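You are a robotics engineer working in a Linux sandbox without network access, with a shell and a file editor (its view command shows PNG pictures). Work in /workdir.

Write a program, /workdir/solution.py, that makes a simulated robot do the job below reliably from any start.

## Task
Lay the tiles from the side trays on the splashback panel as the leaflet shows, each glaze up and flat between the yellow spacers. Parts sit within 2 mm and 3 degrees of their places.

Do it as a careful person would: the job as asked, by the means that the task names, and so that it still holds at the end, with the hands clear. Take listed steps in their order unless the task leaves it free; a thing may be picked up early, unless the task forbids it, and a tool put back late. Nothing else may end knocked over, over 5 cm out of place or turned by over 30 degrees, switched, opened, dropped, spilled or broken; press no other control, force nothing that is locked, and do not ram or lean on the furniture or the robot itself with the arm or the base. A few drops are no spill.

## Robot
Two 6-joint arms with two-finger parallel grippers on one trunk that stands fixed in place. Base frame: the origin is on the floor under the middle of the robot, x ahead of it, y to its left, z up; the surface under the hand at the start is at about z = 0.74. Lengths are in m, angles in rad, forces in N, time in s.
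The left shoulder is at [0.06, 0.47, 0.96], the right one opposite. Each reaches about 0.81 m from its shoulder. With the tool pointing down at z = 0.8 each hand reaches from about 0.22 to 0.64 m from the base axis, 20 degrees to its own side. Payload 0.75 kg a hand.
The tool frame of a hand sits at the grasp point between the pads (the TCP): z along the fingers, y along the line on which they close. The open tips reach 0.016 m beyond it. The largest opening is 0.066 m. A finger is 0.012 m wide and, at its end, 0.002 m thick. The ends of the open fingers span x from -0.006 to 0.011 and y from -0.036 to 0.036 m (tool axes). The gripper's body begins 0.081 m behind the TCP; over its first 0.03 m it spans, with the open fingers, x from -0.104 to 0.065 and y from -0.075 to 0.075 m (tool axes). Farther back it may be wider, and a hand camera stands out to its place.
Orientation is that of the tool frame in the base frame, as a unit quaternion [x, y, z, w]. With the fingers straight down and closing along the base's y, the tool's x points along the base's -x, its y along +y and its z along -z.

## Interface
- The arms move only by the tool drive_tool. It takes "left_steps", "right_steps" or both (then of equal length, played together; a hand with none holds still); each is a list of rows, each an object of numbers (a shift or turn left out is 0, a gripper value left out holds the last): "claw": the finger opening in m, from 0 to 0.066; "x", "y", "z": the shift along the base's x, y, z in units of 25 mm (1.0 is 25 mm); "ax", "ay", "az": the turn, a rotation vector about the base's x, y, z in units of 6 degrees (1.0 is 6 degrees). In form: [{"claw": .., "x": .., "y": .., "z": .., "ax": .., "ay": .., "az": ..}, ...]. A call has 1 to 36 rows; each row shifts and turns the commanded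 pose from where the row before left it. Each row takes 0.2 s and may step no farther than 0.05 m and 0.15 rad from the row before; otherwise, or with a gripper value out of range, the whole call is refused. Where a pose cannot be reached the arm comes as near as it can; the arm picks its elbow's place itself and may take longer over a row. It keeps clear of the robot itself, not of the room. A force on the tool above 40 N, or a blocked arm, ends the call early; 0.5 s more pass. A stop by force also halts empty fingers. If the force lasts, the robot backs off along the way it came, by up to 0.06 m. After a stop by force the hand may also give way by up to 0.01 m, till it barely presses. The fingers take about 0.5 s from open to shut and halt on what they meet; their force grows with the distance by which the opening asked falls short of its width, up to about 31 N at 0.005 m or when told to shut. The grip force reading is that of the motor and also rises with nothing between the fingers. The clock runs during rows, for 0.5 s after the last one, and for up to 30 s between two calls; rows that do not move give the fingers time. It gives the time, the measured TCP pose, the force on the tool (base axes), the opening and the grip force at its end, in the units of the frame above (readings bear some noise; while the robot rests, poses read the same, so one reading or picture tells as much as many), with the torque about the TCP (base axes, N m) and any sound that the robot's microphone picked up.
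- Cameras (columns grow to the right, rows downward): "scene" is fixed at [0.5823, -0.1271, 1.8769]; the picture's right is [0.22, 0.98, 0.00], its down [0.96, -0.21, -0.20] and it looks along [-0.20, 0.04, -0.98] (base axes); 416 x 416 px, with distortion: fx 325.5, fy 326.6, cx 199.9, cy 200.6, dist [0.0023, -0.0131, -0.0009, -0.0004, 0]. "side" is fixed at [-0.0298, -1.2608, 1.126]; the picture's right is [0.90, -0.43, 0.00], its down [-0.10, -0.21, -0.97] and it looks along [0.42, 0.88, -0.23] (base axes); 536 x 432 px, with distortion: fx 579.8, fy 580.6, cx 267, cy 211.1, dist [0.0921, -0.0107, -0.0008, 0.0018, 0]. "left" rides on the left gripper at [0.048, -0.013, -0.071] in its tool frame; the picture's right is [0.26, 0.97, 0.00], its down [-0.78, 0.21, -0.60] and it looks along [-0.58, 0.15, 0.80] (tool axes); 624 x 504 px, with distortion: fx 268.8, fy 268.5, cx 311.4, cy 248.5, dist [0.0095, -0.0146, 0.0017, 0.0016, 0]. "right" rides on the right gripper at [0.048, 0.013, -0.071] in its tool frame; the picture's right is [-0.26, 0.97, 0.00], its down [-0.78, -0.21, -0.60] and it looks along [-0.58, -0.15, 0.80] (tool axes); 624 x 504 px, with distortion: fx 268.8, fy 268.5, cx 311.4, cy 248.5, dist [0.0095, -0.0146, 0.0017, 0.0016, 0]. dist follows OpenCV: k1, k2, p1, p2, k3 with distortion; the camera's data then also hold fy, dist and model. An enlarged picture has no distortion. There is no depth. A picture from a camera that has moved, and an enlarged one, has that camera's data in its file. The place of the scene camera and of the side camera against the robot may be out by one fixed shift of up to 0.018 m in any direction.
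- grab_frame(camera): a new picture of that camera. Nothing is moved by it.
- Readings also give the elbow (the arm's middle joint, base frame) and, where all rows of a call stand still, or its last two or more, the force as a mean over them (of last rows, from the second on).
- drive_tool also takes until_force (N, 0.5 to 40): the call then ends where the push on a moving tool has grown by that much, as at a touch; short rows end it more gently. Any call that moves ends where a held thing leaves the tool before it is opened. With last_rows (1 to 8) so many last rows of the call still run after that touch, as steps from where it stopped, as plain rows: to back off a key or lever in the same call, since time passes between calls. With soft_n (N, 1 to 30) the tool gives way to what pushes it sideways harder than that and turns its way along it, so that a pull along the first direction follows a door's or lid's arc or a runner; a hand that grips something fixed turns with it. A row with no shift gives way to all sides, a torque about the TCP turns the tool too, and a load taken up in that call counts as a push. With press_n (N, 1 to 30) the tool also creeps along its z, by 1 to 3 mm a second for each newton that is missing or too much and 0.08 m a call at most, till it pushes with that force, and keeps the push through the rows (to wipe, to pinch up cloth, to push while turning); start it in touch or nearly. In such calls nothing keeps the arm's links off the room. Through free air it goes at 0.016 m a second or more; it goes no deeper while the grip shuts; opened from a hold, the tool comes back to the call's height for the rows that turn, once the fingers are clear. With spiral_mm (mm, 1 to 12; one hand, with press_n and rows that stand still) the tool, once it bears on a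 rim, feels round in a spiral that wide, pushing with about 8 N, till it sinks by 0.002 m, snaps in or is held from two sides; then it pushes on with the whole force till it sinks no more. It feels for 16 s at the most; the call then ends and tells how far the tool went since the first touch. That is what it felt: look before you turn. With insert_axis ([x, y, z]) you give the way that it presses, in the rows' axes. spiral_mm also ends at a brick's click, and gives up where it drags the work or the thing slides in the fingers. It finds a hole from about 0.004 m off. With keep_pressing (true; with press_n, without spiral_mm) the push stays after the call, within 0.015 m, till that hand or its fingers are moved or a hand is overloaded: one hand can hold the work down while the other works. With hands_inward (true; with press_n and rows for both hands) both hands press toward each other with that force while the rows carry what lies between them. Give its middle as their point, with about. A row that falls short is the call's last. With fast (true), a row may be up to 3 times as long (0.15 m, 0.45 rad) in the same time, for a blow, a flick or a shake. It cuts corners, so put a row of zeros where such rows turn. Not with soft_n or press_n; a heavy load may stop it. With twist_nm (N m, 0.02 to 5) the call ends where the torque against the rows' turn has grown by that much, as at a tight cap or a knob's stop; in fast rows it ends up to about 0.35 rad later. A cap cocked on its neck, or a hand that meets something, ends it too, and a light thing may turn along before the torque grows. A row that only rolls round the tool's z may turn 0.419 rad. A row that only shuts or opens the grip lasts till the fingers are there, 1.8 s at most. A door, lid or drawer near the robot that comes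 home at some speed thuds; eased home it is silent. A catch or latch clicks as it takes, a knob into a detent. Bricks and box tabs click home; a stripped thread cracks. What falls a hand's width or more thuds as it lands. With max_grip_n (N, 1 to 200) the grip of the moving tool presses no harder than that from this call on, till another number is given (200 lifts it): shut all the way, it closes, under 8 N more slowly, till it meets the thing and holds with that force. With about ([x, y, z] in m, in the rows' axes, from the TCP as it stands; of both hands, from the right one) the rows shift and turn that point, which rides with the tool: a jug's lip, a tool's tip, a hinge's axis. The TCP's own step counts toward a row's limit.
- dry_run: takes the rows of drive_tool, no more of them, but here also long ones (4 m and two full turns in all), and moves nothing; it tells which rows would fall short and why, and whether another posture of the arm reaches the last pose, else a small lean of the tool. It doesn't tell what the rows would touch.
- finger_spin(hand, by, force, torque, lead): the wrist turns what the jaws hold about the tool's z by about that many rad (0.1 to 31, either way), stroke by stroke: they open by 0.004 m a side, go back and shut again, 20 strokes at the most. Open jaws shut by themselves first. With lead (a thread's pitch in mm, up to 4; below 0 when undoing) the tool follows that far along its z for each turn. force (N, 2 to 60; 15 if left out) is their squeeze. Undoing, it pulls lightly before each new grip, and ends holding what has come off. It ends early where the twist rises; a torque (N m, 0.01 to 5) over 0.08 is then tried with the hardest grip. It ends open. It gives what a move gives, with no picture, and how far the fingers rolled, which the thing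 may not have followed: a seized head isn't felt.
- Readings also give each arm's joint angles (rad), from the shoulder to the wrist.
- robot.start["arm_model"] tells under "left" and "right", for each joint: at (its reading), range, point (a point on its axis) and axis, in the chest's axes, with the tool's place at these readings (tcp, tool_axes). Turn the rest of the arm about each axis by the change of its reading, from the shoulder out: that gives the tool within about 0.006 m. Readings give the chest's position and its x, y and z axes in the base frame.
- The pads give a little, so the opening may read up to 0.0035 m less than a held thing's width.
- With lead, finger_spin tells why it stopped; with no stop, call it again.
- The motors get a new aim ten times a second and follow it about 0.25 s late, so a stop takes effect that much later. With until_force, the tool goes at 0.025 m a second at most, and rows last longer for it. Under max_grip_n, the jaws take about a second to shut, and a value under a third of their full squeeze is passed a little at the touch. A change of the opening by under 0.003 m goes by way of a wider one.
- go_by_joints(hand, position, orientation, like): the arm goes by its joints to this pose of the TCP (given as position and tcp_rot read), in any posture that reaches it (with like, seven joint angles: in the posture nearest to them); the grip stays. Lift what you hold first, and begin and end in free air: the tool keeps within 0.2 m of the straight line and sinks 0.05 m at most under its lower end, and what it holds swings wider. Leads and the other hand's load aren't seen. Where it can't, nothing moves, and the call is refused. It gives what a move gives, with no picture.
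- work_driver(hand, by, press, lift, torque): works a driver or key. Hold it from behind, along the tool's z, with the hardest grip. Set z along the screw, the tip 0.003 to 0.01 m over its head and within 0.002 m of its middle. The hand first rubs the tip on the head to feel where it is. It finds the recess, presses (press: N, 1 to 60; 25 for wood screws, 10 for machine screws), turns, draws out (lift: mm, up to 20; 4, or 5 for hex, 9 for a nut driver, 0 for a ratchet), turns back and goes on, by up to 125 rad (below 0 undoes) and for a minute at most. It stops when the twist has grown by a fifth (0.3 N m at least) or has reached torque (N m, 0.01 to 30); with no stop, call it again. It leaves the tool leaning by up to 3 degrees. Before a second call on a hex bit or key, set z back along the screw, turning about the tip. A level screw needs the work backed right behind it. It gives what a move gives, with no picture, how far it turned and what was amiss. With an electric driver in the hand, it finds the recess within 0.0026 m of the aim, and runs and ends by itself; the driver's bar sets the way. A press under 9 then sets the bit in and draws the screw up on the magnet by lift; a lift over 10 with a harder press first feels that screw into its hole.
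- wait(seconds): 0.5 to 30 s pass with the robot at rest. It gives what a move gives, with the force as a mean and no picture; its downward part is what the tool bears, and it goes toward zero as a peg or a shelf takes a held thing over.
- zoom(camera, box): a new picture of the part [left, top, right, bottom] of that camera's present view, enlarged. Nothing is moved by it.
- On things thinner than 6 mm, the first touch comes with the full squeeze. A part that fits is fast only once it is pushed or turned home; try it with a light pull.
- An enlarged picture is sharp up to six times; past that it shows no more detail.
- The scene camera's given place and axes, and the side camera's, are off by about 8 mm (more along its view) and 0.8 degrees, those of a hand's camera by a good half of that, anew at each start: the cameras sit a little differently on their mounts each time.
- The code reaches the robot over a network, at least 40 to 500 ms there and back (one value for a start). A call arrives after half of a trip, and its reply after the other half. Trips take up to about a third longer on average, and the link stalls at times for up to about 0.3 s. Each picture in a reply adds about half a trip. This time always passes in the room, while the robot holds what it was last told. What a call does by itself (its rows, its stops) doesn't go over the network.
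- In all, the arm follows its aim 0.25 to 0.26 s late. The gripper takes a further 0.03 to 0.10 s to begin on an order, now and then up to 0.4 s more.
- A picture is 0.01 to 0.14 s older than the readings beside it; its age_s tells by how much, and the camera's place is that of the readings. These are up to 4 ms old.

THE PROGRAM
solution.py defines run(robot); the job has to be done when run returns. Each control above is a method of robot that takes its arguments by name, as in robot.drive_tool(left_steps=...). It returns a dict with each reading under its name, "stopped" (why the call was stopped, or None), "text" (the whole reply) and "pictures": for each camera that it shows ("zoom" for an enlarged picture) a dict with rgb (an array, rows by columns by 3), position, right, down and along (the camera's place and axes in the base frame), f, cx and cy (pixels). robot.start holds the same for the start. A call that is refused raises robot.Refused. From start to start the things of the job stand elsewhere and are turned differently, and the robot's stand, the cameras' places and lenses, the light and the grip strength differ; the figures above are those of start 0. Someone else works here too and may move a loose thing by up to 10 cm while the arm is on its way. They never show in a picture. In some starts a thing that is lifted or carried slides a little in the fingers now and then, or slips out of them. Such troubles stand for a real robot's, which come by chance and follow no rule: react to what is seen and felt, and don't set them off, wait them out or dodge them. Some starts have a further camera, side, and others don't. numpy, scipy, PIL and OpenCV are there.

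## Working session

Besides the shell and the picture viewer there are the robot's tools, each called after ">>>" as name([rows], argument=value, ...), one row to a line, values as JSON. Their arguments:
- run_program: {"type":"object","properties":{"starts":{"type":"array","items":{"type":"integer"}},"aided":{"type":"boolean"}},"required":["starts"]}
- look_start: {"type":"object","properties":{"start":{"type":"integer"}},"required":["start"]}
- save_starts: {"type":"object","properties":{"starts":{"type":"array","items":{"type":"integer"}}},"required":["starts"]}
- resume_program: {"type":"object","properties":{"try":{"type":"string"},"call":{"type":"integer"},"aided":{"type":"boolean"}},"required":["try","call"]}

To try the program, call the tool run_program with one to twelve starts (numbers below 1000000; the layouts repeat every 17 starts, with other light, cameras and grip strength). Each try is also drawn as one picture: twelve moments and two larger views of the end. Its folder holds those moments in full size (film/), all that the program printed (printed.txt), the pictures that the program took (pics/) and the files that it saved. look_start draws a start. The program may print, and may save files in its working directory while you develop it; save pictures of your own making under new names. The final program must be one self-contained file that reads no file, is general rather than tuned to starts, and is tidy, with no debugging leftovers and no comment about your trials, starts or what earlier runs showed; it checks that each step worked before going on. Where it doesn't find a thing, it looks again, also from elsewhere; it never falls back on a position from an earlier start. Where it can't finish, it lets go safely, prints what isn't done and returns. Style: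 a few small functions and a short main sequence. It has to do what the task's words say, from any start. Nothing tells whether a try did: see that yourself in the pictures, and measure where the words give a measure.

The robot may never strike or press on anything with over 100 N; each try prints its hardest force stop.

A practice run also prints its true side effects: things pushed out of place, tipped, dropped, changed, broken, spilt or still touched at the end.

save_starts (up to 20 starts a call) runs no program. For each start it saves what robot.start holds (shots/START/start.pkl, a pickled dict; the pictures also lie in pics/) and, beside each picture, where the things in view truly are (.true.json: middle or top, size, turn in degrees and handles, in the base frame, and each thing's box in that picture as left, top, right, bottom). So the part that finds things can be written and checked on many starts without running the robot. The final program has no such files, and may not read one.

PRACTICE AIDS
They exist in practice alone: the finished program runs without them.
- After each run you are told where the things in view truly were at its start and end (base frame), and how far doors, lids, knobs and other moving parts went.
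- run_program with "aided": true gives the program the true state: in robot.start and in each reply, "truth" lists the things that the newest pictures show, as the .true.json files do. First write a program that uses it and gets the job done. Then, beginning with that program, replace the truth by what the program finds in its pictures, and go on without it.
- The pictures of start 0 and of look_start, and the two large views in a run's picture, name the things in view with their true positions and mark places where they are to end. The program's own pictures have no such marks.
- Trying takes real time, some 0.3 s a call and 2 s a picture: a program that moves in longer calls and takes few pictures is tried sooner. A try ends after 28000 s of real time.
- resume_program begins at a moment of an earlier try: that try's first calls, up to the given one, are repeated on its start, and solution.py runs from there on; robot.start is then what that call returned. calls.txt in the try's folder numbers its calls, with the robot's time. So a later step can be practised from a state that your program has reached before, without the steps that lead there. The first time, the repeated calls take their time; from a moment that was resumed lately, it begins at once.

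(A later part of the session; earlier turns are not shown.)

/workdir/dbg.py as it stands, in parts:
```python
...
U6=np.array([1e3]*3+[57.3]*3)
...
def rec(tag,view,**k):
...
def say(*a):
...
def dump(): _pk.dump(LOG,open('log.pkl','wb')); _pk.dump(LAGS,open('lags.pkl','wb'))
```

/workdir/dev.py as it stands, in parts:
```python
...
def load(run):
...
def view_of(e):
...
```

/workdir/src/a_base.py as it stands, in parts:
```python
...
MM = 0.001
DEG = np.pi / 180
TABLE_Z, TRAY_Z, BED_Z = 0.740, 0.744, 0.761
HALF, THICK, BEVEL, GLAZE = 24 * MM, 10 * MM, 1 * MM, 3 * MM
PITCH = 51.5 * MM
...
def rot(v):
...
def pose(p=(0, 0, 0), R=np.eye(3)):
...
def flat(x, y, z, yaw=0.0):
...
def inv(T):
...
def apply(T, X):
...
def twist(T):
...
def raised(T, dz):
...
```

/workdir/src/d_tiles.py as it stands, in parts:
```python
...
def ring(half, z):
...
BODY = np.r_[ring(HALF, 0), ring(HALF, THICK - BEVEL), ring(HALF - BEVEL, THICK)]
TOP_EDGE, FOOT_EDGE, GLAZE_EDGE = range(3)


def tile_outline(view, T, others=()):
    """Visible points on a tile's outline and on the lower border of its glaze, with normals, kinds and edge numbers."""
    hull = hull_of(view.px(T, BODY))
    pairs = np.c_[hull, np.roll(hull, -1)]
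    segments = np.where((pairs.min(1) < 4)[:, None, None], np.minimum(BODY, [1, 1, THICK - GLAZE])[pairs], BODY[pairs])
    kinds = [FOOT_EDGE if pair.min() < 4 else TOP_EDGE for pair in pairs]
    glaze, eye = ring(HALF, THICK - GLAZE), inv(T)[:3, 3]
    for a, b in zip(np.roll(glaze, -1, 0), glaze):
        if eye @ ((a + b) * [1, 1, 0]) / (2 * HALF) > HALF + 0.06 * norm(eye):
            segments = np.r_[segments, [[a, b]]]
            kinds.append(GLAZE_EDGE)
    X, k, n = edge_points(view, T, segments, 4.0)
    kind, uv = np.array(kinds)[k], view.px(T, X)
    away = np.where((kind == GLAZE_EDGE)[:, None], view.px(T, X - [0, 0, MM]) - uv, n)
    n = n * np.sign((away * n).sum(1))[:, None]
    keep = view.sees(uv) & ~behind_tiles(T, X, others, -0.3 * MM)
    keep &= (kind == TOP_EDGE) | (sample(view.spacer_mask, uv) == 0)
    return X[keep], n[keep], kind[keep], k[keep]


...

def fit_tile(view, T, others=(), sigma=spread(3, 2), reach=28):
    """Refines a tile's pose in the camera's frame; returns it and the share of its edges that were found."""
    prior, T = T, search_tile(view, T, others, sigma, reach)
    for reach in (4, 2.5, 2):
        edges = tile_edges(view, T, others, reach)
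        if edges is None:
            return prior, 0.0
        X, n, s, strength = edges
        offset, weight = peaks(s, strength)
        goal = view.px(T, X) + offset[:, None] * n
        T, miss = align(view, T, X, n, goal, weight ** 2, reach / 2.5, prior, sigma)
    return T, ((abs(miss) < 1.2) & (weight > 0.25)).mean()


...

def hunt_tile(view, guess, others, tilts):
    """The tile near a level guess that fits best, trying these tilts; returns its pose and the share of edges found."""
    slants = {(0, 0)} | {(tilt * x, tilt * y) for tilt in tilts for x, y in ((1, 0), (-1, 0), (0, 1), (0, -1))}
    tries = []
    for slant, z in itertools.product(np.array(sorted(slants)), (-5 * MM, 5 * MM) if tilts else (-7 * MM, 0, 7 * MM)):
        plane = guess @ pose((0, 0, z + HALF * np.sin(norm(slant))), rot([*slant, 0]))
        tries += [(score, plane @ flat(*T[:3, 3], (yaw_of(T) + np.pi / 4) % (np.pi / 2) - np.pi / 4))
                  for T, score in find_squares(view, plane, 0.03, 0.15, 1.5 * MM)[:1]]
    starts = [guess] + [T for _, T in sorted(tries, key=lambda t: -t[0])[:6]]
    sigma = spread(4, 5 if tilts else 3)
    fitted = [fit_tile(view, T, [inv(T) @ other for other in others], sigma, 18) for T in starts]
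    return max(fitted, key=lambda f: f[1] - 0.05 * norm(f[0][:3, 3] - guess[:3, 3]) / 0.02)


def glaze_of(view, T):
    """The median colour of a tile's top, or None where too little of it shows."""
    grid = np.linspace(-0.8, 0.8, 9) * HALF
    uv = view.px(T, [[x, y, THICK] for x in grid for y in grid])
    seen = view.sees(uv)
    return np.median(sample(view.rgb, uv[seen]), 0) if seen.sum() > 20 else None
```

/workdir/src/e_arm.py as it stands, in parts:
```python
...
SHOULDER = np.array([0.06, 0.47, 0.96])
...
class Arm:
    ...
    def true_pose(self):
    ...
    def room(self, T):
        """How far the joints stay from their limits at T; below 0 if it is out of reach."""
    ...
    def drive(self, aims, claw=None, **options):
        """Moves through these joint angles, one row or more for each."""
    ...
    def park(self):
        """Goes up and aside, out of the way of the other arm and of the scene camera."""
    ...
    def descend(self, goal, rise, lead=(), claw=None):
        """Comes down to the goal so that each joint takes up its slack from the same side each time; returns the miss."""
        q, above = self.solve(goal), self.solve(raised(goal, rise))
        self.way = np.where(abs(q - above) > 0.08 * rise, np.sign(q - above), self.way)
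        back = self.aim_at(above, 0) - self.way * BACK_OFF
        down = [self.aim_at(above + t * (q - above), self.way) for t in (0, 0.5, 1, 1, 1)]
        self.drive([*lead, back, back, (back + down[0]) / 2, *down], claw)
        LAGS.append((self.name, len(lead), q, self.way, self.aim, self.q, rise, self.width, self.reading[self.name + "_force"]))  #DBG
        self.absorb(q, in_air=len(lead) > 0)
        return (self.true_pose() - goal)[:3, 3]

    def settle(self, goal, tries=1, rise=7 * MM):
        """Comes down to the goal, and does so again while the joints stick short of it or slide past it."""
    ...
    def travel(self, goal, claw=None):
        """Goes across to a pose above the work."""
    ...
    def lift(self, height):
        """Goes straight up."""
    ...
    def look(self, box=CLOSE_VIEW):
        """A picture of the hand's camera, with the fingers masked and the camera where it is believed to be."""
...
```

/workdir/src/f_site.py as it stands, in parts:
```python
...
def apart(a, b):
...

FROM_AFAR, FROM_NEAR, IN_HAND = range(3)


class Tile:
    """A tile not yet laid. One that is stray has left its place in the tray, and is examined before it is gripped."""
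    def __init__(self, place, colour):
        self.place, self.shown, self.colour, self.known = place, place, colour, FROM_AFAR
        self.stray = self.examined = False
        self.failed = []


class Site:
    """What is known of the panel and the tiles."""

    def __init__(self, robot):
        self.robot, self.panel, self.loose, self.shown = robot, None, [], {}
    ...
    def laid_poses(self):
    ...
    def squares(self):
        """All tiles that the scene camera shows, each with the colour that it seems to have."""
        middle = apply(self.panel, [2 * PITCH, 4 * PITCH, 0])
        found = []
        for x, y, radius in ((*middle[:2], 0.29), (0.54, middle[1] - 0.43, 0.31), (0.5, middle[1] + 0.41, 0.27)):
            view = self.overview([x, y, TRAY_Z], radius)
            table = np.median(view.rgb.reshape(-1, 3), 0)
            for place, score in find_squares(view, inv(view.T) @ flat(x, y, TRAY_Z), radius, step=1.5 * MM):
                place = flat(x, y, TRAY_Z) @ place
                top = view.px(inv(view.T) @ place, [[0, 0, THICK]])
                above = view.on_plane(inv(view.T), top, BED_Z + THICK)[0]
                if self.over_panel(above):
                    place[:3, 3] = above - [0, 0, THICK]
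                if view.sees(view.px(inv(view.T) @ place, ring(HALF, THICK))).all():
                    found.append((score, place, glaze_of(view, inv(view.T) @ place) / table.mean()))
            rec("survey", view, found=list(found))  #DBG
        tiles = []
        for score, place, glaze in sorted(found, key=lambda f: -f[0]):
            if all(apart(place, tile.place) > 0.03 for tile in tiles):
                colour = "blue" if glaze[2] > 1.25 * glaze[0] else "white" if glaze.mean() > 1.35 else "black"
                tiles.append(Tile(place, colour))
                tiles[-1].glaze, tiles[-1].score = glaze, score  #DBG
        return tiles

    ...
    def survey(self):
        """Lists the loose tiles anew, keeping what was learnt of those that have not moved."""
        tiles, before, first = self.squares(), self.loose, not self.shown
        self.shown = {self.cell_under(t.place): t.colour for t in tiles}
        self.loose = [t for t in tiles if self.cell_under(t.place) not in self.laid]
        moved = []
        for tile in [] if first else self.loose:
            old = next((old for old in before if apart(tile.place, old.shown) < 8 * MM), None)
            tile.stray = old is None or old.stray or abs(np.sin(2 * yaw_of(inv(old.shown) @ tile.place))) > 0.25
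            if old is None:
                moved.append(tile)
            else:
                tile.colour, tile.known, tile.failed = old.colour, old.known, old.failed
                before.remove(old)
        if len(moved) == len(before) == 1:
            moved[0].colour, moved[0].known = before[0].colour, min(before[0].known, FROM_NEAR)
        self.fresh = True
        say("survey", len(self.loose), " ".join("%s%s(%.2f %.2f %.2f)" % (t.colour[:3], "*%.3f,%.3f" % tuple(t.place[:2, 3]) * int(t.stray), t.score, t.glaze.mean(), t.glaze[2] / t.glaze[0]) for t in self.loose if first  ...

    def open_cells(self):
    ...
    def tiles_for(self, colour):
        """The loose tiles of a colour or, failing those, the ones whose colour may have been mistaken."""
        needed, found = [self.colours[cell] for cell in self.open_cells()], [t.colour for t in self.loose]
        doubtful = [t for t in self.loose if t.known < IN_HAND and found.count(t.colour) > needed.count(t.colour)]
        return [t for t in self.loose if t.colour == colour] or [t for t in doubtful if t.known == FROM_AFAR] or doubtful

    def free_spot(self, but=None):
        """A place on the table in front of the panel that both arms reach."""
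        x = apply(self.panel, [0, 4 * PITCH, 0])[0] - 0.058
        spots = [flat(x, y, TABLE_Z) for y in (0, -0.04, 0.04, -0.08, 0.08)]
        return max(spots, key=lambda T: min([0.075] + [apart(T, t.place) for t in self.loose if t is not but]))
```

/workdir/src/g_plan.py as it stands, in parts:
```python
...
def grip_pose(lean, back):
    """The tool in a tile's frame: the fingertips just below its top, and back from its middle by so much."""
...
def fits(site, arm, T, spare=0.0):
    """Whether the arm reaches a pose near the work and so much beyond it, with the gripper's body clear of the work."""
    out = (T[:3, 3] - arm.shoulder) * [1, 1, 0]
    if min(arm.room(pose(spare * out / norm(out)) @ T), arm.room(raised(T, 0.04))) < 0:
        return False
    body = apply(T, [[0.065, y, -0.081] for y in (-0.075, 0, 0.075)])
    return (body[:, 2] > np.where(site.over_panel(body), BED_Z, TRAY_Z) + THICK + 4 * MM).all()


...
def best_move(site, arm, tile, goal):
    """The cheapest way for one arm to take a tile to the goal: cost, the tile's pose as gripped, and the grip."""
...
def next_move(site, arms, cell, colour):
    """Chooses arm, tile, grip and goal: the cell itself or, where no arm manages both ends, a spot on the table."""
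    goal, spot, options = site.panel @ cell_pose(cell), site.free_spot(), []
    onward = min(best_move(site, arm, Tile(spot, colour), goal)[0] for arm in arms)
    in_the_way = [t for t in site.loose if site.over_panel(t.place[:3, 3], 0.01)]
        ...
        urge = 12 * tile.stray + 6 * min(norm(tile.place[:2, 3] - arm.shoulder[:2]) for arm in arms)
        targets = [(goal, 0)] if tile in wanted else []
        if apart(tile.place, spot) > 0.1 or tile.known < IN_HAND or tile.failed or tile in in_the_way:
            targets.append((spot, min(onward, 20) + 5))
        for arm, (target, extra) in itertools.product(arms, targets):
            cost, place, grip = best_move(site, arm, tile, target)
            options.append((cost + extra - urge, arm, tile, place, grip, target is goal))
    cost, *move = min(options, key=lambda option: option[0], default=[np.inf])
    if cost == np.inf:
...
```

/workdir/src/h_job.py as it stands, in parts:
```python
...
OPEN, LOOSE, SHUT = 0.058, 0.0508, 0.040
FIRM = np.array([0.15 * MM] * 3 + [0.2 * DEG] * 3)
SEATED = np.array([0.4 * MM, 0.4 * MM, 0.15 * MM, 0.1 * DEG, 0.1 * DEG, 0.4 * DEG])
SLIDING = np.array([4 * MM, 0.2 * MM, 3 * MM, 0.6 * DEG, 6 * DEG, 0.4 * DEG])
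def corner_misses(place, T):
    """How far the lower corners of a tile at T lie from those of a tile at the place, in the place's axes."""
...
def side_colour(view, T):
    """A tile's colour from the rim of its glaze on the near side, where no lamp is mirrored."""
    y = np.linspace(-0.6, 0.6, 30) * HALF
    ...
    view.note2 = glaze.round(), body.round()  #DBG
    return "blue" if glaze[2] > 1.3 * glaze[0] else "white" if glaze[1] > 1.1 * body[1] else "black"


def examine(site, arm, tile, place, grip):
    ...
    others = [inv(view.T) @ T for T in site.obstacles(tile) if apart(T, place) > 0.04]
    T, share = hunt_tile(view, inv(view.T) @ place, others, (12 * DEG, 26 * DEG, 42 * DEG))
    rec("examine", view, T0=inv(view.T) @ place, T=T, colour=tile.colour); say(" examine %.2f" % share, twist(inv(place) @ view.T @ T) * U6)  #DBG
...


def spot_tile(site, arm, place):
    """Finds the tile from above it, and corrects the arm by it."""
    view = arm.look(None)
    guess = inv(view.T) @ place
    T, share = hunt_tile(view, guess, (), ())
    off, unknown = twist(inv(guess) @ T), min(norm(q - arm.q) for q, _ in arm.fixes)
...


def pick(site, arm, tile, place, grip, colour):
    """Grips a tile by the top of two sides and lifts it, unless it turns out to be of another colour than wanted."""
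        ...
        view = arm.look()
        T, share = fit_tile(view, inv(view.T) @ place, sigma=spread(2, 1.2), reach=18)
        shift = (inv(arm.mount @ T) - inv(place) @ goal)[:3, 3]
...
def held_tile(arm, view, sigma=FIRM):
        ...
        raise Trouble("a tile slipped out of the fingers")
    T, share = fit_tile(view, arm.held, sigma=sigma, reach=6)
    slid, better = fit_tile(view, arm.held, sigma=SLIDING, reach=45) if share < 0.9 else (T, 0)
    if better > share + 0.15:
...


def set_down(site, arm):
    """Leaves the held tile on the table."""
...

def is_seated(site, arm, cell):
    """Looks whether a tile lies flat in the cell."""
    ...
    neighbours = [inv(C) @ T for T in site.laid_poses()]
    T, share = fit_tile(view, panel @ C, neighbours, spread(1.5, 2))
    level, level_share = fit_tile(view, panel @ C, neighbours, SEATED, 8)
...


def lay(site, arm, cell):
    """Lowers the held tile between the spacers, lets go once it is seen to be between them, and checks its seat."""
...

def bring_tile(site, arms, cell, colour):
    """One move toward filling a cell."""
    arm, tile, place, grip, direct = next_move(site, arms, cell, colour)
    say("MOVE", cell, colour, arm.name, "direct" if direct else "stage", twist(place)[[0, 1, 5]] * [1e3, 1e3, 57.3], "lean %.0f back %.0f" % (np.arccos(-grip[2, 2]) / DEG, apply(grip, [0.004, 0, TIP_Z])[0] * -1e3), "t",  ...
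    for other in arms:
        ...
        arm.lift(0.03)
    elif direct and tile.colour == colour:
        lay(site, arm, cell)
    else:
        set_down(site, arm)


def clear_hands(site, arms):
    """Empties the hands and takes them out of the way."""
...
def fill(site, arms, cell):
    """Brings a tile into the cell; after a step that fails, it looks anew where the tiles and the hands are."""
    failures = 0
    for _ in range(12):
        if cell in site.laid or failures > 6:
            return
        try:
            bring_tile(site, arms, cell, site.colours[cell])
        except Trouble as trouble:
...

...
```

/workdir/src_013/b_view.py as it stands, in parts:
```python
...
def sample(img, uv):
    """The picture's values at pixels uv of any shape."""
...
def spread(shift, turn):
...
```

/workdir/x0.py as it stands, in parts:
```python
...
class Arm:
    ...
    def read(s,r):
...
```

```bash
cd /workdir && cat t12.py t9b.py dev.py ix.py sh2.py ctx.sh; ls runs
```

```text
from dev import *
from multiprocessing import Pool
cv2.setNumThreads(1)
def job(run):
    L=load(run); out=[]
    for i,e in enumerate(L):
        if e['tag']!='laid': continue
        v=view_of(e); C=cell_pose(e['cell']); P=e['T']; nb=[inv(C)@X for X in e['laid']]
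        r=[]
        for sg,reach in ((SEATED,8),(np.array([.5,.5,.4,.25,.25,.5])/U6,8),(np.array([.7,.7,.7,.4,.4,.6])/U6,10),(np.array([3,3,2.5,4,4,2])/U6,28)):
            T,s=fit_tile(v,P@C,nb,sg,reach); m=corner_misses(P@C,T)*1e3
            r.append('%.2f(%.1f %.1f %.1f)'%(s,abs(m[:,:2]).max(),m[:,2].max(),np.ptp(m[:,2])))
        if float(r[0][:4])<.78 or float(r[3][:4])>float(r[0][:4])+.12: out.append('%s %d %s %s'%(run[5:],i,e['cell'],'  '.join(r)))
    return out
with Pool(2) as p:
    for o in p.map(job,[r for r in sorted(glob.glob('runs/01[345]_*')) if glob.glob(r+'/log.pkl')]):
        for l in o: print(l)
from dev import *
O=pickle.load(open('col.pkl','rb'))
f=lambda o:(o['mid'][2]/o['mid'][0])/(o['body'][2]/o['body'][0])
for tag in('examine','pick','held'):
  for col in('white','black'):
    S=[o for o in O if o['tag']==tag and o['col']==col and not(o['run']=='014_2' and 166<=o['i']<=191)]
    print(tag,col,len(S),'top/body B/R',np.percentile([f(o) for o in S],[0,1,5,50,100]),'top B/R',np.percentile([o['mid'][2]/o['mid'][0] for o in S],[0,1,5,50,100]))
print([(o['tag'],round(float(f(o)),2),round(float(o['mid'][2]/o['mid'][0]),2)) for o in O if o['run']=='014_2' and 166<=o['i']<=191])
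print([(o['run'],o['i'],o['tag'],round(float(f(o)),2),round(float(o['mid'][2]/o['mid'][0]),2)) for o in O if f(o)<1.15 and o['tag'] in('examine','pick','held') and not(o['run']=='014_2' and 166<=o['i']<=191)])
import glob,pickle,time,json,sys
for _f in sorted(glob.glob('/workdir/src/[a-y]_*.py')): exec(compile(open(_f).read(),_f,'exec'))
np.set_printoptions(precision=2,suppress=True,linewidth=200)
def canvas(v,S=2): return cv2.resize(np.clip(v.rgb[:,:,::-1],0,255).astype(np.uint8),None,fx=S,fy=S,interpolation=cv2.INTER_CUBIC)
def poly(im,U,col,S=2,closed=True):
    if abs(U).max()<5000: cv2.polylines(im,[(((U+.5)*S-.5)*16).astype(np.int32)],closed,col,1,cv2.LINE_AA,4)
def dots(im,U,col,S=2,r=14):
    for u in U: cv2.circle(im,tuple((((u+.5)*S-.5)*16).astype(int)),r,col,-1,cv2.LINE_AA,4)
def grid(ims,cols,out='v/a.png'):
    h=max(i.shape[0] for i in ims); w=max(i.shape[1] for i in ims)
    ims=[np.pad(i,((0,h-i.shape[0]),(0,w-i.shape[1]),(0,0))) for i in ims]
    while len(ims)%cols: ims.append(ims[0]*0)
    cv2.imwrite(out,np.vstack([np.hstack(ims[i:i+cols]) for i in range(0,len(ims),cols)]))
U6=np.array([1e3]*3+[57.3]*3)
def load(run):
    L=pickle.load(open(glob.glob(run+'/log.pkl')[0],'rb'))
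    return L
def view_of(e):
    p=dict(e['pic']); p['rgb']=cv2.imdecode(p['rgb'],1); v=View(p); v.T=e['VT']; v.hidden=cv2.imdecode(e['hidden'],0).astype(np.float32); return v
from dev import *
L=load(sys.argv[1]); print([(i,e['tag']) for i,e in enumerate(L) if e['tag'] in sys.argv[2:]])
from show import *
# usage: sh2.py scale cols run:idx ...
S=float(sys.argv[1]); ims=[]; cache={}
for a in sys.argv[3:]:
    r,i=a.split(':'); r='runs/'+r.replace('_','_start')
    if r not in cache: cache[r]=load(r)
    e=cache[r][int(i)]
    if e['tag']=='nopanel':
        v=view_of(e); im=canvas(v,S); im=(255*(im/255.)**.75).astype(np.uint8)
        for T,c in ((e['guess'],(0,255,0)),(e['PT'],(255,0,255))):
            X,n,k=spacer_outline(v,T,e['tiles'],np.zeros(3)); dots(im,v.px(T,X),c,S,10)
    else: im=draw(e,S)
    ims.append(im)
grid(ims,int(sys.argv[2]))
#!/bin/bash
# ctx.sh run pattern before after [maxcount]
grep -m${5:-1} -B$3 -A$4 -E "$2" runs/${1/_/_start}/notes.txt | sed -E 's/ +/ /g; s/\[ /[/g' | cut -c1-175
002_start0
003_start0
004_start0
005_start0
005_start13
005_start4
005_start8
006_start0
007_start0
008_start0
008_start9
009_start0
010_start0
010_start9
011_start0
011_start9
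012_start0
012_start13
012_start4
012_start9
013_start0
013_start1
013_start13
013_start2
013_start3
013_start5
014_start0
014_start10
014_start2
014_start5
014_start6
014_start7
015_start11
015_start12
015_start14
015_start5
```

```bash
cd /workdir && cp -r src src_015 && python3 - <<'E'
import re
p='src/h_job.py'; s=open(p).read()
s=s.replace('SEATED = np.array([0.4 * MM, 0.4 * MM, 0.15 * MM, 0.1 * DEG, 0.1 * DEG, 0.4 * DEG])','SEATED = np.array([0.7 * MM] * 3 + [0.4 * DEG, 0.4 * DEG, 0.6 * DEG])')
a=s.index('    T, share = fit_tile(view, panel @ C, neighbours, spread(1.5, 2))'); b=s.index('def lay(site')
s=s[:a]+'''    T, share = fit_tile(view, panel @ C, neighbours, SEATED, 10)
    tilted_share = fit_tile(view, panel @ C, neighbours, spread(3, 4))[1]
    rec("laid", view, T=panel, H=T, colour=0, cell=cell, laid=site.laid_poses()); say(" laid %.2f %.2f" % (share, tilted_share), view.note, twist(inv(panel @ C) @ T) * U6, side_colour(view, T))  #DBG
    return share > max(0.7, tilted_share - 0.15) and abs(corner_misses(panel @ C, T)).max() < 1.6 * MM


'''+s[b:]
open(p,'w').write(s)
p='src/e_arm.py'; s=open(p).read()
s=s.replace('''        self.drive([*lead, back, back, (back + down[0]) / 2, *down], claw)
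''','''        up = lead or np.linspace(self.aim, back, 4)[1:3]
        self.drive([*up, back, back, (back + down[0]) / 2, *down], claw)
''')
open(p,'w').write(s)
E
python3 ix.py runs/014_start2 examine spot pick held laid survey | tr ')' '\n' | sed -n 125,175p | tr '\n' ' '; python3 sh2.py 1 3 014_2:166 014_2:167 014_2:168 014_2:169 014_2:170 014_2:171
```

```text
, (170, 'survey' , (171, 'survey' , (172, 'survey' , (173, 'examine' , (174, 'spot' , (175, 'pick' , (176, 'pick' , (177, 'pick' , (178, 'survey' , (179, 'survey' , (180, 'survey' , (181, 'examine' , (182, 'spot' , (183, 'pick' , (184, 'pick' , (185, 'pick' , (186, 'held' , (191, 'laid' , (192, 'spot' , (193, 'pick' , (194, 'pick' , (195, 'pick' , (196, 'pick' , (197, 'survey' , (198, 'survey' , (199, 'survey' , (200, 'spot' , (201, 'pick' , (202, 'pick' , (203, 'held' , (207, 'laid' , (208, 'spot' , (209, 'pick' , (210, 'pick' , (211, 'held' , (212, 'survey' , (213, 'survey' , (214, 'survey' , (215, 'examine' , (216, 'spot' , (217, 'pick' , (218, 'pick' , (219, 'held' , (220, 'spot' , (221, 'pick' , (222, 'pick' , (223, 'held' , (227, 'laid' , (228, 'spot' , (229, 'pick' , (230, 'pick' 
```

View /workdir/v/a.png

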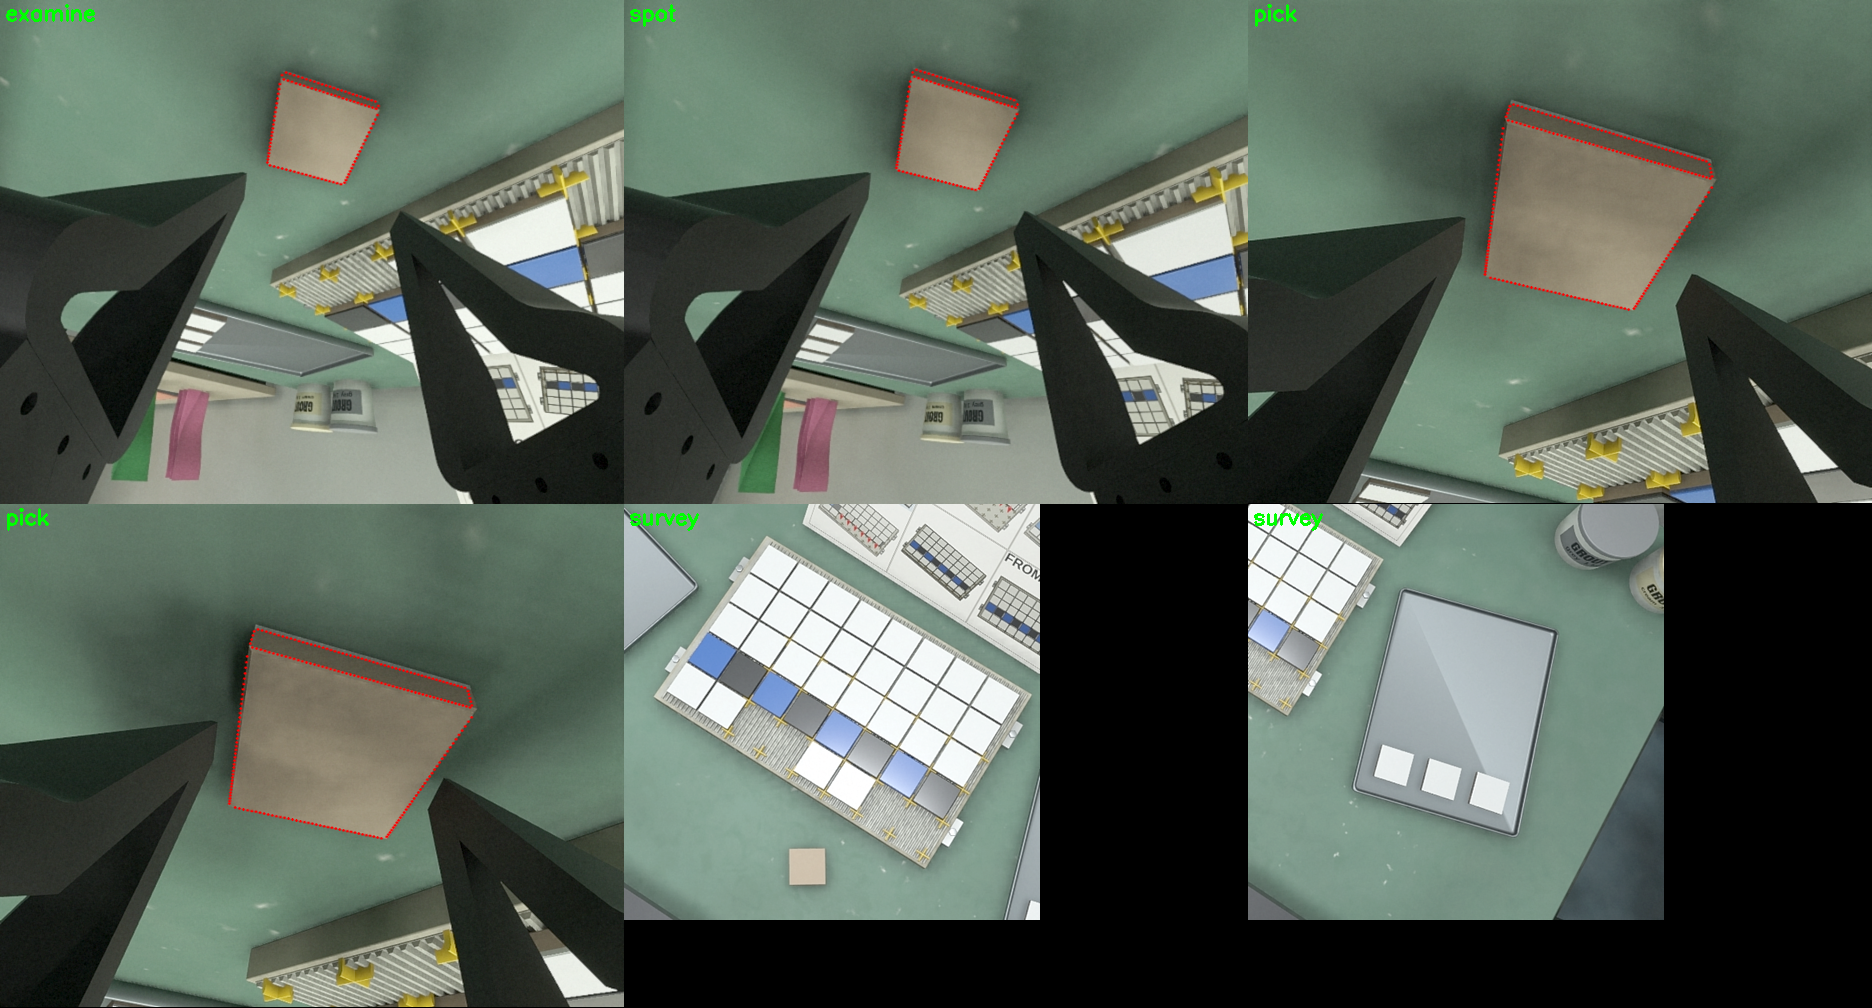

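```bash
cd /workdir && cat > t14.py <<'E'
from dev import *
class A(Arm):
    def __init__(s,name):
        s.name=name; s.side=1 if name=='left' else -1; s.shoulder=SHOULDER*[1,s.side,1]; s.errors=np.zeros(9)
arm=A('right')
for nm,lean,back,turn,clear in (('v1',48,13,110,.021),('v2',-38,-13,-110,.008)):
    grip=grip_pose(lean*DEG,back*MM)
    print(nm)
    for x,y in ((.33,-.25),(.33,-.16),(.33,-.08),(.33,0),(.33,.08)):
        row=[];row2=[]
        for yaw in range(-180,180,15):
            R=pose(R=rot([0,turn*DEG,0])); low=apply(R,BODY)[:,2].min()
            G=flat(x,y,TABLE_Z+clear-low,yaw*DEG)@R@grip
            r=min(arm.room(G),arm.room(raised(G,.04)))
            row.append('%4.0f'%(r*100) if r>0 else '   .')
            G=flat(x,y,TABLE_Z,yaw*DEG)@grip
            r=min(arm.room(G),arm.room(raised(G,.04)))
            row2.append('%4.0f'%(r*100) if r>0 else '   .')
        print('%5.2f end '%y,''.join(row)); print('      pick',''.join(row2))
    print('          ',''.join('%4d'%y for y in range(-180,180,15)))
E
python3 t14.py; python3 -c "
import pickle
s=pickle.load(open('/workdir/shots/0/start.pkl','rb'))
for j in s['arm_model']['right']['joints'] if 'joints' in s['arm_model']['right'] else [s['arm_model']['right']]: print(j)"
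```

```text
v1
-0.25 end     .   .   .   .   .   .  18  48  55  47  38  30  16   5   .   .   4  14  27  37  45  47  42  25
      pick    9   .   .   .   .   7  16  23  27  27  22  10   .   .   .   .   .   .   6  20  26  27  24  18
-0.16 end    11   .   .   .   .   .   .  27  51  42  31  20   7   .   .   .   .   .   .  13  25  36  36  33
      pick   17   8   .   .   .   5  12  21  30  39  42  37  16   .   .   .   .   .   .  32  40  42  35  26
-0.08 end    26   .   .   .   .   .   .  14  43  34  20   2   .   .   .   .   .   .   .   .   .  14  29  30
      pick    .   .   .   .   .   .   .   .   5  19  31  37  38   4   .   .   .   .   .  28  44  35  24  11
 0.00 end    27   9   .   .   .   .   .   9  35  21   1   .   .   .   .   .   .   .   .   .   .   .   0  21
      pick    .   .   .   .   .   .   .   .   .   .   5  21  33  32   .   .   .   .   .  32  33  22   5   .
 0.08 end    12  28   .   .   .   .   .  12  21   .   .   .   .   .   .   .   .   .   .   .   .   .   .   .
      pick    .   .   .   .   .   .   .   .   .   .   .   .   9  24  27   .   .   .  13  29  17   .   .   .
           -180-165-150-135-120-105 -90 -75 -60 -45 -30 -15   0  15  30  45  60  75  90 105 120 135 150 165
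v2
-0.25 end     5   .   .   .   .   2  15  21  20  14   4   .   .   .   .   .   .   .   .   1  13  19  21  17
      pick    .   .   .   .   .   .  25  45  59  57  52  46  42  38  37  36  38  41  45  50  56  62  48  33
-0.16 end     .   .   .   .   .   .   .   .  12  23  27  15   .   .   .   .   .   .   .   7  22  28  18   6
      pick   32   .   .   .   .   .  13  39  55  50  43  36  29  23  19  17  18  21  26  32  39  47  50  47
-0.08 end     .   .   .   .   .   .   .   .   .   1  16  28  13   .   .   .   .   .   .   1  31  21   7   .
      pick   42  23   .   .   .   .  17  35  49  41  31  22  11   .   .   .   .   .   .   7  18  28  37  44
 0.00 end     .   .   .   .   .   .   .   .   .   .   .   9  23   .   .   .   .   .   .   .  23   9   .   .
      pick   36  34  12   .   .   .  12  33  36  26  13   .   .   .   .   .   .   .   .   .   .   .  13  26
 0.08 end     .   .   .   .   .   .   .   .   .   .   .   .   .   8   .   .   .   .   .   .  10   .   .   .
      pick   11  24  26   3   .   .  14  28  18   2   .   .   .   .   .   .   .   .   .   .   .   .   .   .
           -180-165-150-135-120-105 -90 -75 -60 -45 -30 -15   0  15  30  45  60  75  90 105 120 135 150 165
{'at': [0.54507, 0.00262, 0.0, 1.81514, -0.00052, 1.33849, 0.54158], 'range': [[-3.05433, 3.05433], [-1.81514, 1.22173], [0.0, 0.0], [0.03491, 3.10669], [-3.05433, 3.05433], [-1.8326, 2.19911], [-3.05433, 3.05433]], 'point': [[0.06, -0.47, -0.048], [0.06, -0.47, 0.0], [0.06, -0.47, 0.0], [0.1116, -0.4387, 0.2998], [0.2774, -0.3382, 0.2509], [0.3604, -0.2879, 0.2265], [0.3591, -0.2887, 0.1217]], 'axis': [[0.0, 0.0, 1.0], [-0.5185, 0.8551, 0.0], [0.0, 0.0, 0.0], [-0.5185, 0.8551, 0.0], [0.8291, 0.5027, -0.2446], [-0.5186, 0.855, -0.0005], [-0.0124, -0.0081, -0.9999]], 'slides': [False, False, False, False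, False, False, False], 'tcp': [0.358, -0.2895, 0.0267], 'tool_axes': [[-0.9999, -0.0028, 0.0116], [-0.0029, 1.0, -0.008], [-0.0116, -0.0081, -0.9999]]}
```

View /workdir/start0/pics/000_side.png

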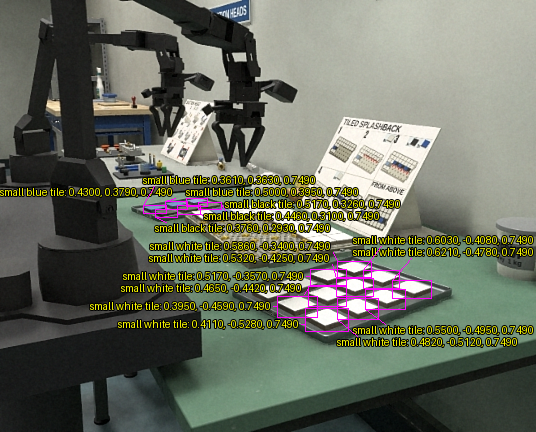

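```bash
cd /workdir && python3 t9b.py; cat t9.py; cat show.py
```

```text
examine white 55 top/body B/R [1.   1.   1.2  1.33 1.46] top B/R [0.9  0.92 0.93 0.98 1.04]
examine black 26 top/body B/R [0.99 1.06 1.24 1.34 1.47] top B/R [0.93 0.93 0.94 1.01 1.09]
pick white 587 top/body B/R [1.   1.2  1.23 1.33 3.13] top B/R [0.89 0.9  0.9  0.98 2.  ]
pick black 211 top/body B/R [1.23 1.24 1.27 1.36 1.48] top B/R [0.86 0.88 0.93 1.01 1.09]
held white 233 top/body B/R [1.21 1.22 1.25 1.33 1.46] top B/R [0.88 0.89 0.9  0.98 1.04]
held black 84 top/body B/R [1.23 1.23 1.27 1.34 1.47] top B/R [0.88 0.92 0.94 1.01 1.1 ]
[('examine', 1.01, 0.74), ('spot', 0.99, 0.73), ('pick', 0.98, 0.73), ('pick', 0.99, 0.73), ('examine', 1.07, 0.72), ('spot', 1.03, 0.72), ('pick', 1.02, 0.73), ('pick', 1.02, 0.73), ('pick', 1.01, 0.73), ('examine', 1.02, 0.74), ('spot', 1.01, 0.73), ('pick', 0.98, 0.72), ('pick', 0.98, 0.73), ('pick', 0.97, 0.72), ('held', 1.0, 0.73), ('lay', 0.98, 0.72), ('lay', 1.0, 0.72), ('lay', 1.03, 0.73), ('lay', 1.03, 0.73), ('laid', 1.04, 0.73)]
[('013_0', 149, 'examine', 0.99, 1.09), ('013_13', 47, 'pick', 1.0, 1.06), ('013_5', 26, 'pick', 1.0, 1.09), ('014_2', 43, 'pick', 1.0, 1.09), ('014_6', 40, 'pick', 1.0, 1.06), ('015_11', 94, 'examine', 0.92, 2.42), ('015_11', 96, 'pick', 0.84, 1.38), ('015_11', 97, 'pick', 1.14, 1.56), ('015_14', 229, 'examine', 1.0, 1.03), ('015_14', 236, 'examine', 1.0, 1.03)]
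from dev import *
out=[]
for run in sorted([r for r in glob.glob('runs/01[345]_*') if glob.glob(r+'/log.pkl')]):
    L=load(run); col=None
    for i,e in enumerate(L):
        if e['tag']=='spot':
            col=next((f['colour'] for f in L[i+1:i+2] if f['tag']=='pick'),None)
        if e['tag'] in('pick','examine'): col=e['colour']
        if e['tag'] not in('spot','pick','examine','held','lay','laid') or col is None: continue
        v=view_of(e); T=e['H'] if e['tag'] in('lay','laid') else e['T']
        y=np.linspace(-.6,.6,30)*HALF
        rim,body=(np.median(sample(v.rgb,v.px(T,np.c_[0*y-HALF,y,0*y+z])),0) for z in(8.1*MM,4.5*MM))
        g=np.linspace(-.85,.85,12)*HALF
        uv=v.px(T,[[a,b,THICK] for a in g for b in g]); uv=uv[v.sees(uv)]
        if len(uv)<10: continue
        top=sample(v.rgb,uv); top=top[np.argsort(top[:,1])]
        out.append(dict(run=run[5:].replace('start',''),i=i,tag=e['tag'],col=col,rim=rim,body=body,lo=top[:len(top)//5].mean(0),mid=np.median(top,0),pic=np.median(v.rgb.reshape(-1,3),0)))
pickle.dump(out,open('col.pkl','wb'))
from dev import *
def draw(e,S=1.5):
    v=view_of(e); im=canvas(v,S); im=(255*(im/255.)**.75).astype(np.uint8)
    T=e['H'] if 'H' in e else e.get('T')
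    if T is not None and 'colour' in e:
        X,n,k,_=tile_outline(v,T); dots(im,v.px(T,X),(0,0,255),S,12)
    if 'cell' in e:
        X,n,k=spacer_outline(v,e['T'],e['laid']+[inv(e['T'])@e['H']],np.zeros(3)); dots(im,v.px(e['T'],X),(255,0,255),S,10)
    cv2.putText(im,'%s %s'%(e['tag'],e.get('h','')),(5,20),0,.7,(0,255,0),2)
    return im
if __name__=='__main__':
    L=load(sys.argv[1]); S=float(sys.argv[2]); cols=int(sys.argv[3])
    if len(sys.argv)==4: print([(i,e['tag']) for i,e in enumerate(L)])
    else: grid([draw(L[int(i)],S) for i in sys.argv[4:]],cols)
```

```bash
cd /workdir && python3 - <<'E'
def edit(p,*pairs):
    s=open(p).read()
    for a,b in pairs:
        assert s.count(a)==1,(p,a,s.count(a))
        s=s.replace(a,b)
    open(p,'w').write(s)
edit('src/d_tiles.py',
('TOP_EDGE, FOOT_EDGE, GLAZE_EDGE = range(3)\n','OVER = pose((0, 0, THICK), rot([np.pi, 0, 0]))\nTOP_EDGE, FOOT_EDGE, GLAZE_EDGE = range(3)\n'),
('''    kinds = [FOOT_EDGE if pair.min() < 4 else TOP_EDGE for pair in pairs]
    glaze, eye = ring(HALF, THICK - GLAZE), inv(T)[:3, 3]
''','''    glaze, eye = ring(HALF, THICK - GLAZE), inv(T)[:3, 3]
    kinds = [FOOT_EDGE if pair.min() < 4 and eye[2] > 0 else TOP_EDGE for pair in pairs]
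'''),
('''def fit_tile(view, T, others=(), sigma=spread(3, 2), reach=28):
    """Refines a tile's pose in the camera's frame; returns it and the share of its edges that were found."""
''','''def fit_tile(view, T, others=(), sigma=spread(3, 2), reach=28, face_down=False):
    """Refines a tile's pose in the camera's frame; returns it and the share of its edges that were found."""
    if face_down:
        T, share = fit_tile(view, T @ OVER, [OVER @ other for other in others], sigma, reach)
        return T @ OVER, share
'''),
('def hunt_tile(view, guess, others, tilts):','def hunt_tile(view, guess, others, tilts, face_down):'),
('for other in others], sigma, 18) for T in starts]','for other in others], sigma, 18, face_down) for T in starts]'),
)
edit('src/f_site.py',
('FROM_AFAR, FROM_NEAR, IN_HAND = range(3)\n','FROM_AFAR, FROM_NEAR, IN_HAND = range(3)\nBARE = "bare"\n'),
('''        self.failed = []

''','''        self.failed = []

    @property
    def face_down(self):
        return self.colour == BARE

'''),
('''        tiles = []
        for score''','''        tiles, neutral = [], np.median([glaze[2] / glaze[0] for *_, glaze in found] or 1)
        for score'''),
('''                tiles.append(Tile(place, colour))
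''','''                tiles.append(Tile(place, BARE if glaze[2] / glaze[0] < 0.88 * neutral else colour))
'''),
('        if len(moved) == len(before) == 1:\n','        if len(moved) == len(before) == 1 and not (moved[0].face_down or before[0].face_down):\n'),
('''        """The loose tiles of a colour or, failing those, the ones whose colour may have been mistaken."""''',
 '''        """The loose tiles of a colour or, failing those, the ones whose colour is hidden or may have been mistaken."""'''),
('''        return [t for t in self.loose if t.colour == colour] or [t for t in doubtful if t.known == FROM_AFAR] or doubtful
''','''        return ([t for t in self.loose if t.colour == colour] or [t for t in self.loose if t.face_down]
                or [t for t in doubtful if t.known == FROM_AFAR] or doubtful)
'''),
('''    def free_spot(self, but=None):
        """A place on the table in front of the panel that both arms reach."""
        x = apply(self.panel, [0, 4 * PITCH, 0])[0] - 0.058
        spots = [flat(x, y, TABLE_Z) for y in (0, -0.04, 0.04, -0.08, 0.08)]
        return max(spots, key=lambda T: min([0.075] + [apart(T, t.place) for t in self.loose if t is not but]))
''','''    def free_spot(self, but=None, gap=0.058, across=(0, -0.04, 0.04, -0.08, 0.08)):
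        """A place on the table in front of the panel, clear of the loose tiles."""
        spots = [flat(apply(self.panel, [0, 4 * PITCH, 0])[0] - gap, y, TABLE_Z) for y in across]
        return max(spots, key=lambda T: min([0.075] + [apart(T, t.place) for t in self.loose if t is not but]))

    def turning_pose(self, tile, side):
        """A tile just above a free spot, tipped so far past upright that it will fall onto its other face."""
        spot = self.free_spot(tile, 0.105, side * np.array([0.14, 0.19, 0.09]))
        return spot @ flat(0, 0, 0.047, side * 55 * DEG) @ pose(R=rot([0, 108 * DEG, 0]))
'''),
)
edit('src/g_plan.py',
('[[0.065, y, -0.081] for y in (-0.075, 0, 0.075)]','[[x, y, -0.081] for x in (-0.104, 0.065) for y in (-0.075, 0, 0.075)]'),
('''        targets = [(goal, 0)] if tile in wanted else []
        if apart(tile.place, spot) > 0.1 or tile.known < IN_HAND or tile.failed or tile in in_the_way:
            targets.append((spot, min(onward, 20) + 5))
        for arm, (target, extra) in itertools.product(arms, targets):
            cost, place, grip = best_move(site, arm, tile, target)
            options.append((cost + extra - urge, arm, tile, place, grip, target is goal))
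''','''        moves = []
        if tile in wanted or tile.face_down:
            moves += [(arm, site.turning_pose(tile, arm.side) if tile.face_down else goal, 0) for arm in arms]
        if apart(tile.place, spot) > 0.1 or tile.known < IN_HAND or tile.failed or tile in in_the_way:
            moves += [(arm, spot, min(onward, 20) + 5) for arm in arms]
        for arm, target, extra in moves:
            cost, place, grip = best_move(site, arm, tile, target)
            options.append((cost + extra - urge, arm, tile, place, grip, target is not spot))
'''),
)
edit('src/h_job.py',
('''    """A tile's colour from the rim of its glaze on the near side, where no lamp is mirrored."""''',
 '''    """A tile's colour from the rim of its glaze on the near side, where no lamp is mirrored; bare if it lies face down."""'''),
('''    return "blue" if glaze[2] > 1.3''','''    top = glaze_of(view, T)
    if top[2] / top[0] < min(0.85, 1.13 * body[2] / body[0]):
        return BARE
    return "blue" if glaze[2] > 1.3'''),
('others, (12 * DEG, 26 * DEG, 42 * DEG))','others, (12 * DEG, 26 * DEG, 42 * DEG), tile.face_down)'),
('def spot_tile(site, arm, place):','def spot_tile(site, arm, tile, place):'),
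('hunt_tile(view, guess, (), ())','hunt_tile(view, guess, (), (), tile.face_down)'),
('    spot_tile(site, arm, place)\n','    spot_tile(site, arm, tile, place)\n'),
('sigma=spread(2, 1.2), reach=18)','(), spread(2, 1.2), 18, tile.face_down)'),
('fit_tile(view, arm.held, sigma=sigma, reach=6)','fit_tile(view, arm.held, (), sigma, 6, arm.tile.face_down)'),
('fit_tile(view, arm.held, sigma=SLIDING, reach=45) if','fit_tile(view, arm.held, (), SLIDING, 45, arm.tile.face_down) if'),
('''def is_seated(site''','''def turn_over(site, arm):
    """Lets the held tile tip over onto the table, and looks where it has come to lie."""
    goal = site.turning_pose(arm.tile, arm.side) @ inv(arm.mount @ arm.held)
    arm.lift(0.025)
    arm.travel(raised(goal, 0.04))
    arm.settle(goal, rise=0.015)
    rec("turn", arm.look(None)); say(" turn", twist(inv(goal) @ arm.true_pose()) * U6, arm.q, arm.reading[arm.name + "_force"])  #DBG
    arm.grip(OPEN)
    rec("turn", arm.look(None))  #DBG
    site.loose.remove(arm.tile)
    arm.lift(0.05)
    arm.park()
    site.survey()


def is_seated(site'''),
('''def bring_tile(site, arms, cell, colour):
    """One move toward filling a cell."""
    arm, tile, place, grip, direct = next_move(site, arms, cell, colour)
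''','''def bring_tile(site, arms, cell):
    """One move toward filling a cell."""
    arm, tile, place, grip, direct = next_move(site, arms, cell, site.colours[cell])
    colour = BARE if tile.face_down else site.colours[cell]
'''),
('''    elif direct and tile.colour == colour:
        lay(site, arm, cell)
    else:
        set_down(site, arm)
''','''    elif not direct or tile.colour != colour:
        set_down(site, arm)
    elif tile.face_down:
        turn_over(site, arm)
    else:
        lay(site, arm, cell)
'''),
('bring_tile(site, arms, cell, site.colours[cell])','bring_tile(site, arms, cell)'),
('    for _ in range(12):\n        if cell in site.laid','    for _ in range(16):\n        if cell in site.laid'),
)
edit('src/d_tiles.py',
('''    """The median colour of a tile's top, or None where too little of it shows."""''','''    """The median colour of what shows of a tile's top."""'''),
('''    return np.median(sample(view.rgb, uv[seen]), 0) if seen.sum() > 20 else None''','''    return np.median(sample(view.rgb, uv[seen] if seen.any() else uv), 0) + 1'''),
)
E
cat > t15.py <<'E'
from dev import *
L=load('runs/014_start2'); ims=[]
for i in (166,167,168,169,173,174,175,176,177,181,182,183,184,185,186):
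    e=L[i]; v=view_of(e); out=[]
    for fd in (False,True):
        if e['tag'] in('examine','spot'): T,s=hunt_tile(v,e['T0'],(),(12*DEG,26*DEG,42*DEG) if e['tag']=='examine' else (),fd)
        else: T,s=fit_tile(v,e['T0'],(),spread(2,1.2),18,fd)
        out.append('%.2f %s %s'%(s,twist(inv(e['T0'])@T)*U6,side_colour(v,T)))
    print(i,e['tag'],*out)
E
python3 t15.py
cat > sab2.py <<'E'

# dev only: turns good tiles face down, to practise turning them back
_tf = Site.tiles_for
Site.tiles_for = lambda self, colour: [t for t in self.loose if t.face_down] or _tf(self, colour)
def lay_all(site, arms):
    rng = np.random.default_rng(int(abs(site.panel[0, 3]) * 1e7))
    for k, cell in enumerate(site.open_cells()[:3]):
        try:
            arm = arms[k % 2]
            opts = [(best_move(site, arm, t, site.turning_pose(t, arm.side)), t) for t in site.loose if not t.stray]
            (cost, place, grip), tile = min(opts, key=lambda o: o[0][0])
            say("SAB flip", arm.name, cost, tile.colour)
            for a in arms: a.park()
            tile.known = FROM_NEAR
            pick(site, arm, tile, place, grip, tile.colour)
            turn_over(site, arm)
        except Trouble as t:
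            say("SAB TROUBLE", t); clear_hands(site, arms); site.survey()
        fill(site, arms, cell); dump()
    clear_hands(site, arms)
E
./mk.sh sab2.py
```

```text
166 examine 0.77 [ 3.97 -1.45 -3.13 -0.08  1.6  -0.89] bare 1.00 [ 3.15 -1.6  -3.35 -0.89  0.41 -1.25] bare
167 spot 0.78 [ 0.13 -0.14 -0.32 -0.1  -0.32 -0.02] bare 1.00 [-0.33 -0.19 -1.08 -0.39 -1.63 -0.21] bare
168 pick 0.74 [0.36 0.11 0.28 0.41 0.09 0.25] bare 0.99 [-0.33  0.02 -0.39 -0.04 -1.25 -0.09] bare
169 pick 0.73 [ 0.07  0.05 -0.23 -0.13 -0.04 -0.08] bare 1.00 [-0.69 -0.01 -0.86 -0.47 -1.46 -0.29] bare
173 examine 0.79 [ 1.5   0.04 -4.09 -0.27  1.81  0.01] bare 0.79 [ 0.53 -0.22 -3.84 -1.53  1.   -0.29] bare
174 spot 0.78 [-0.29 -0.08 -0.06  0.42 -0.26  0.08] bare 0.73 [ 0.31 -0.12 -0.39 -0.04  4.76 -0.29] bare
175 pick 0.75 [0.37 0.13 0.38 0.1  0.35 0.01] bare 1.00 [-0.26  0.1  -0.35 -0.13 -0.93 -0.04] bare
176 pick 0.70 [ 0.25  0.35  0.13 -0.03  0.03  0.04] bare 1.00 [-0.44  0.33 -0.55 -0.18 -1.36 -0.02] bare
177 pick 0.64 [ 0.1   0.05 -0.29 -0.18 -0.02 -0.1 ] bare 0.98 [-0.64  0.07 -0.98 -0.19 -1.65  0.01] bare
181 examine 0.77 [ 3.74 -2.5  -3.07 -0.24  1.63  0.2 ] bare 1.00 [ 2.94 -2.63 -3.39 -0.91  0.37 -0.1 ] bare
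182 spot 0.77 [-0.27  0.08  0.54 -0.34  0.53 -0.07] bare 1.00 [-0.58  0.02 -0.52 -0.48 -1.22 -0.17] bare
183 pick 0.74 [ 0.05 -0.24 -0.39  0.34 -0.48  0.06] bare 0.99 [-0.52 -0.26 -1.19  0.12 -1.85 -0.02] bare
184 pick 0.71 [ 0.37  0.08 -0.36  0.04 -0.27 -0.08] bare 1.00 [-0.33  0.07 -1.05 -0.1  -1.73 -0.13] bare
185 pick 0.72 [-0.14 -0.03 -0.26  0.19 -0.07  0.08] bare 0.98 [-0.85 -0.08 -0.92 -0.06 -1.47 -0.06] bare
186 held 0.62 [-0.22 -0.13  0.37  0.16  0.09  0.38] bare 1.00 [-1.03 -0.13 -0.19  0.14 -1.33  0.41] bare
```

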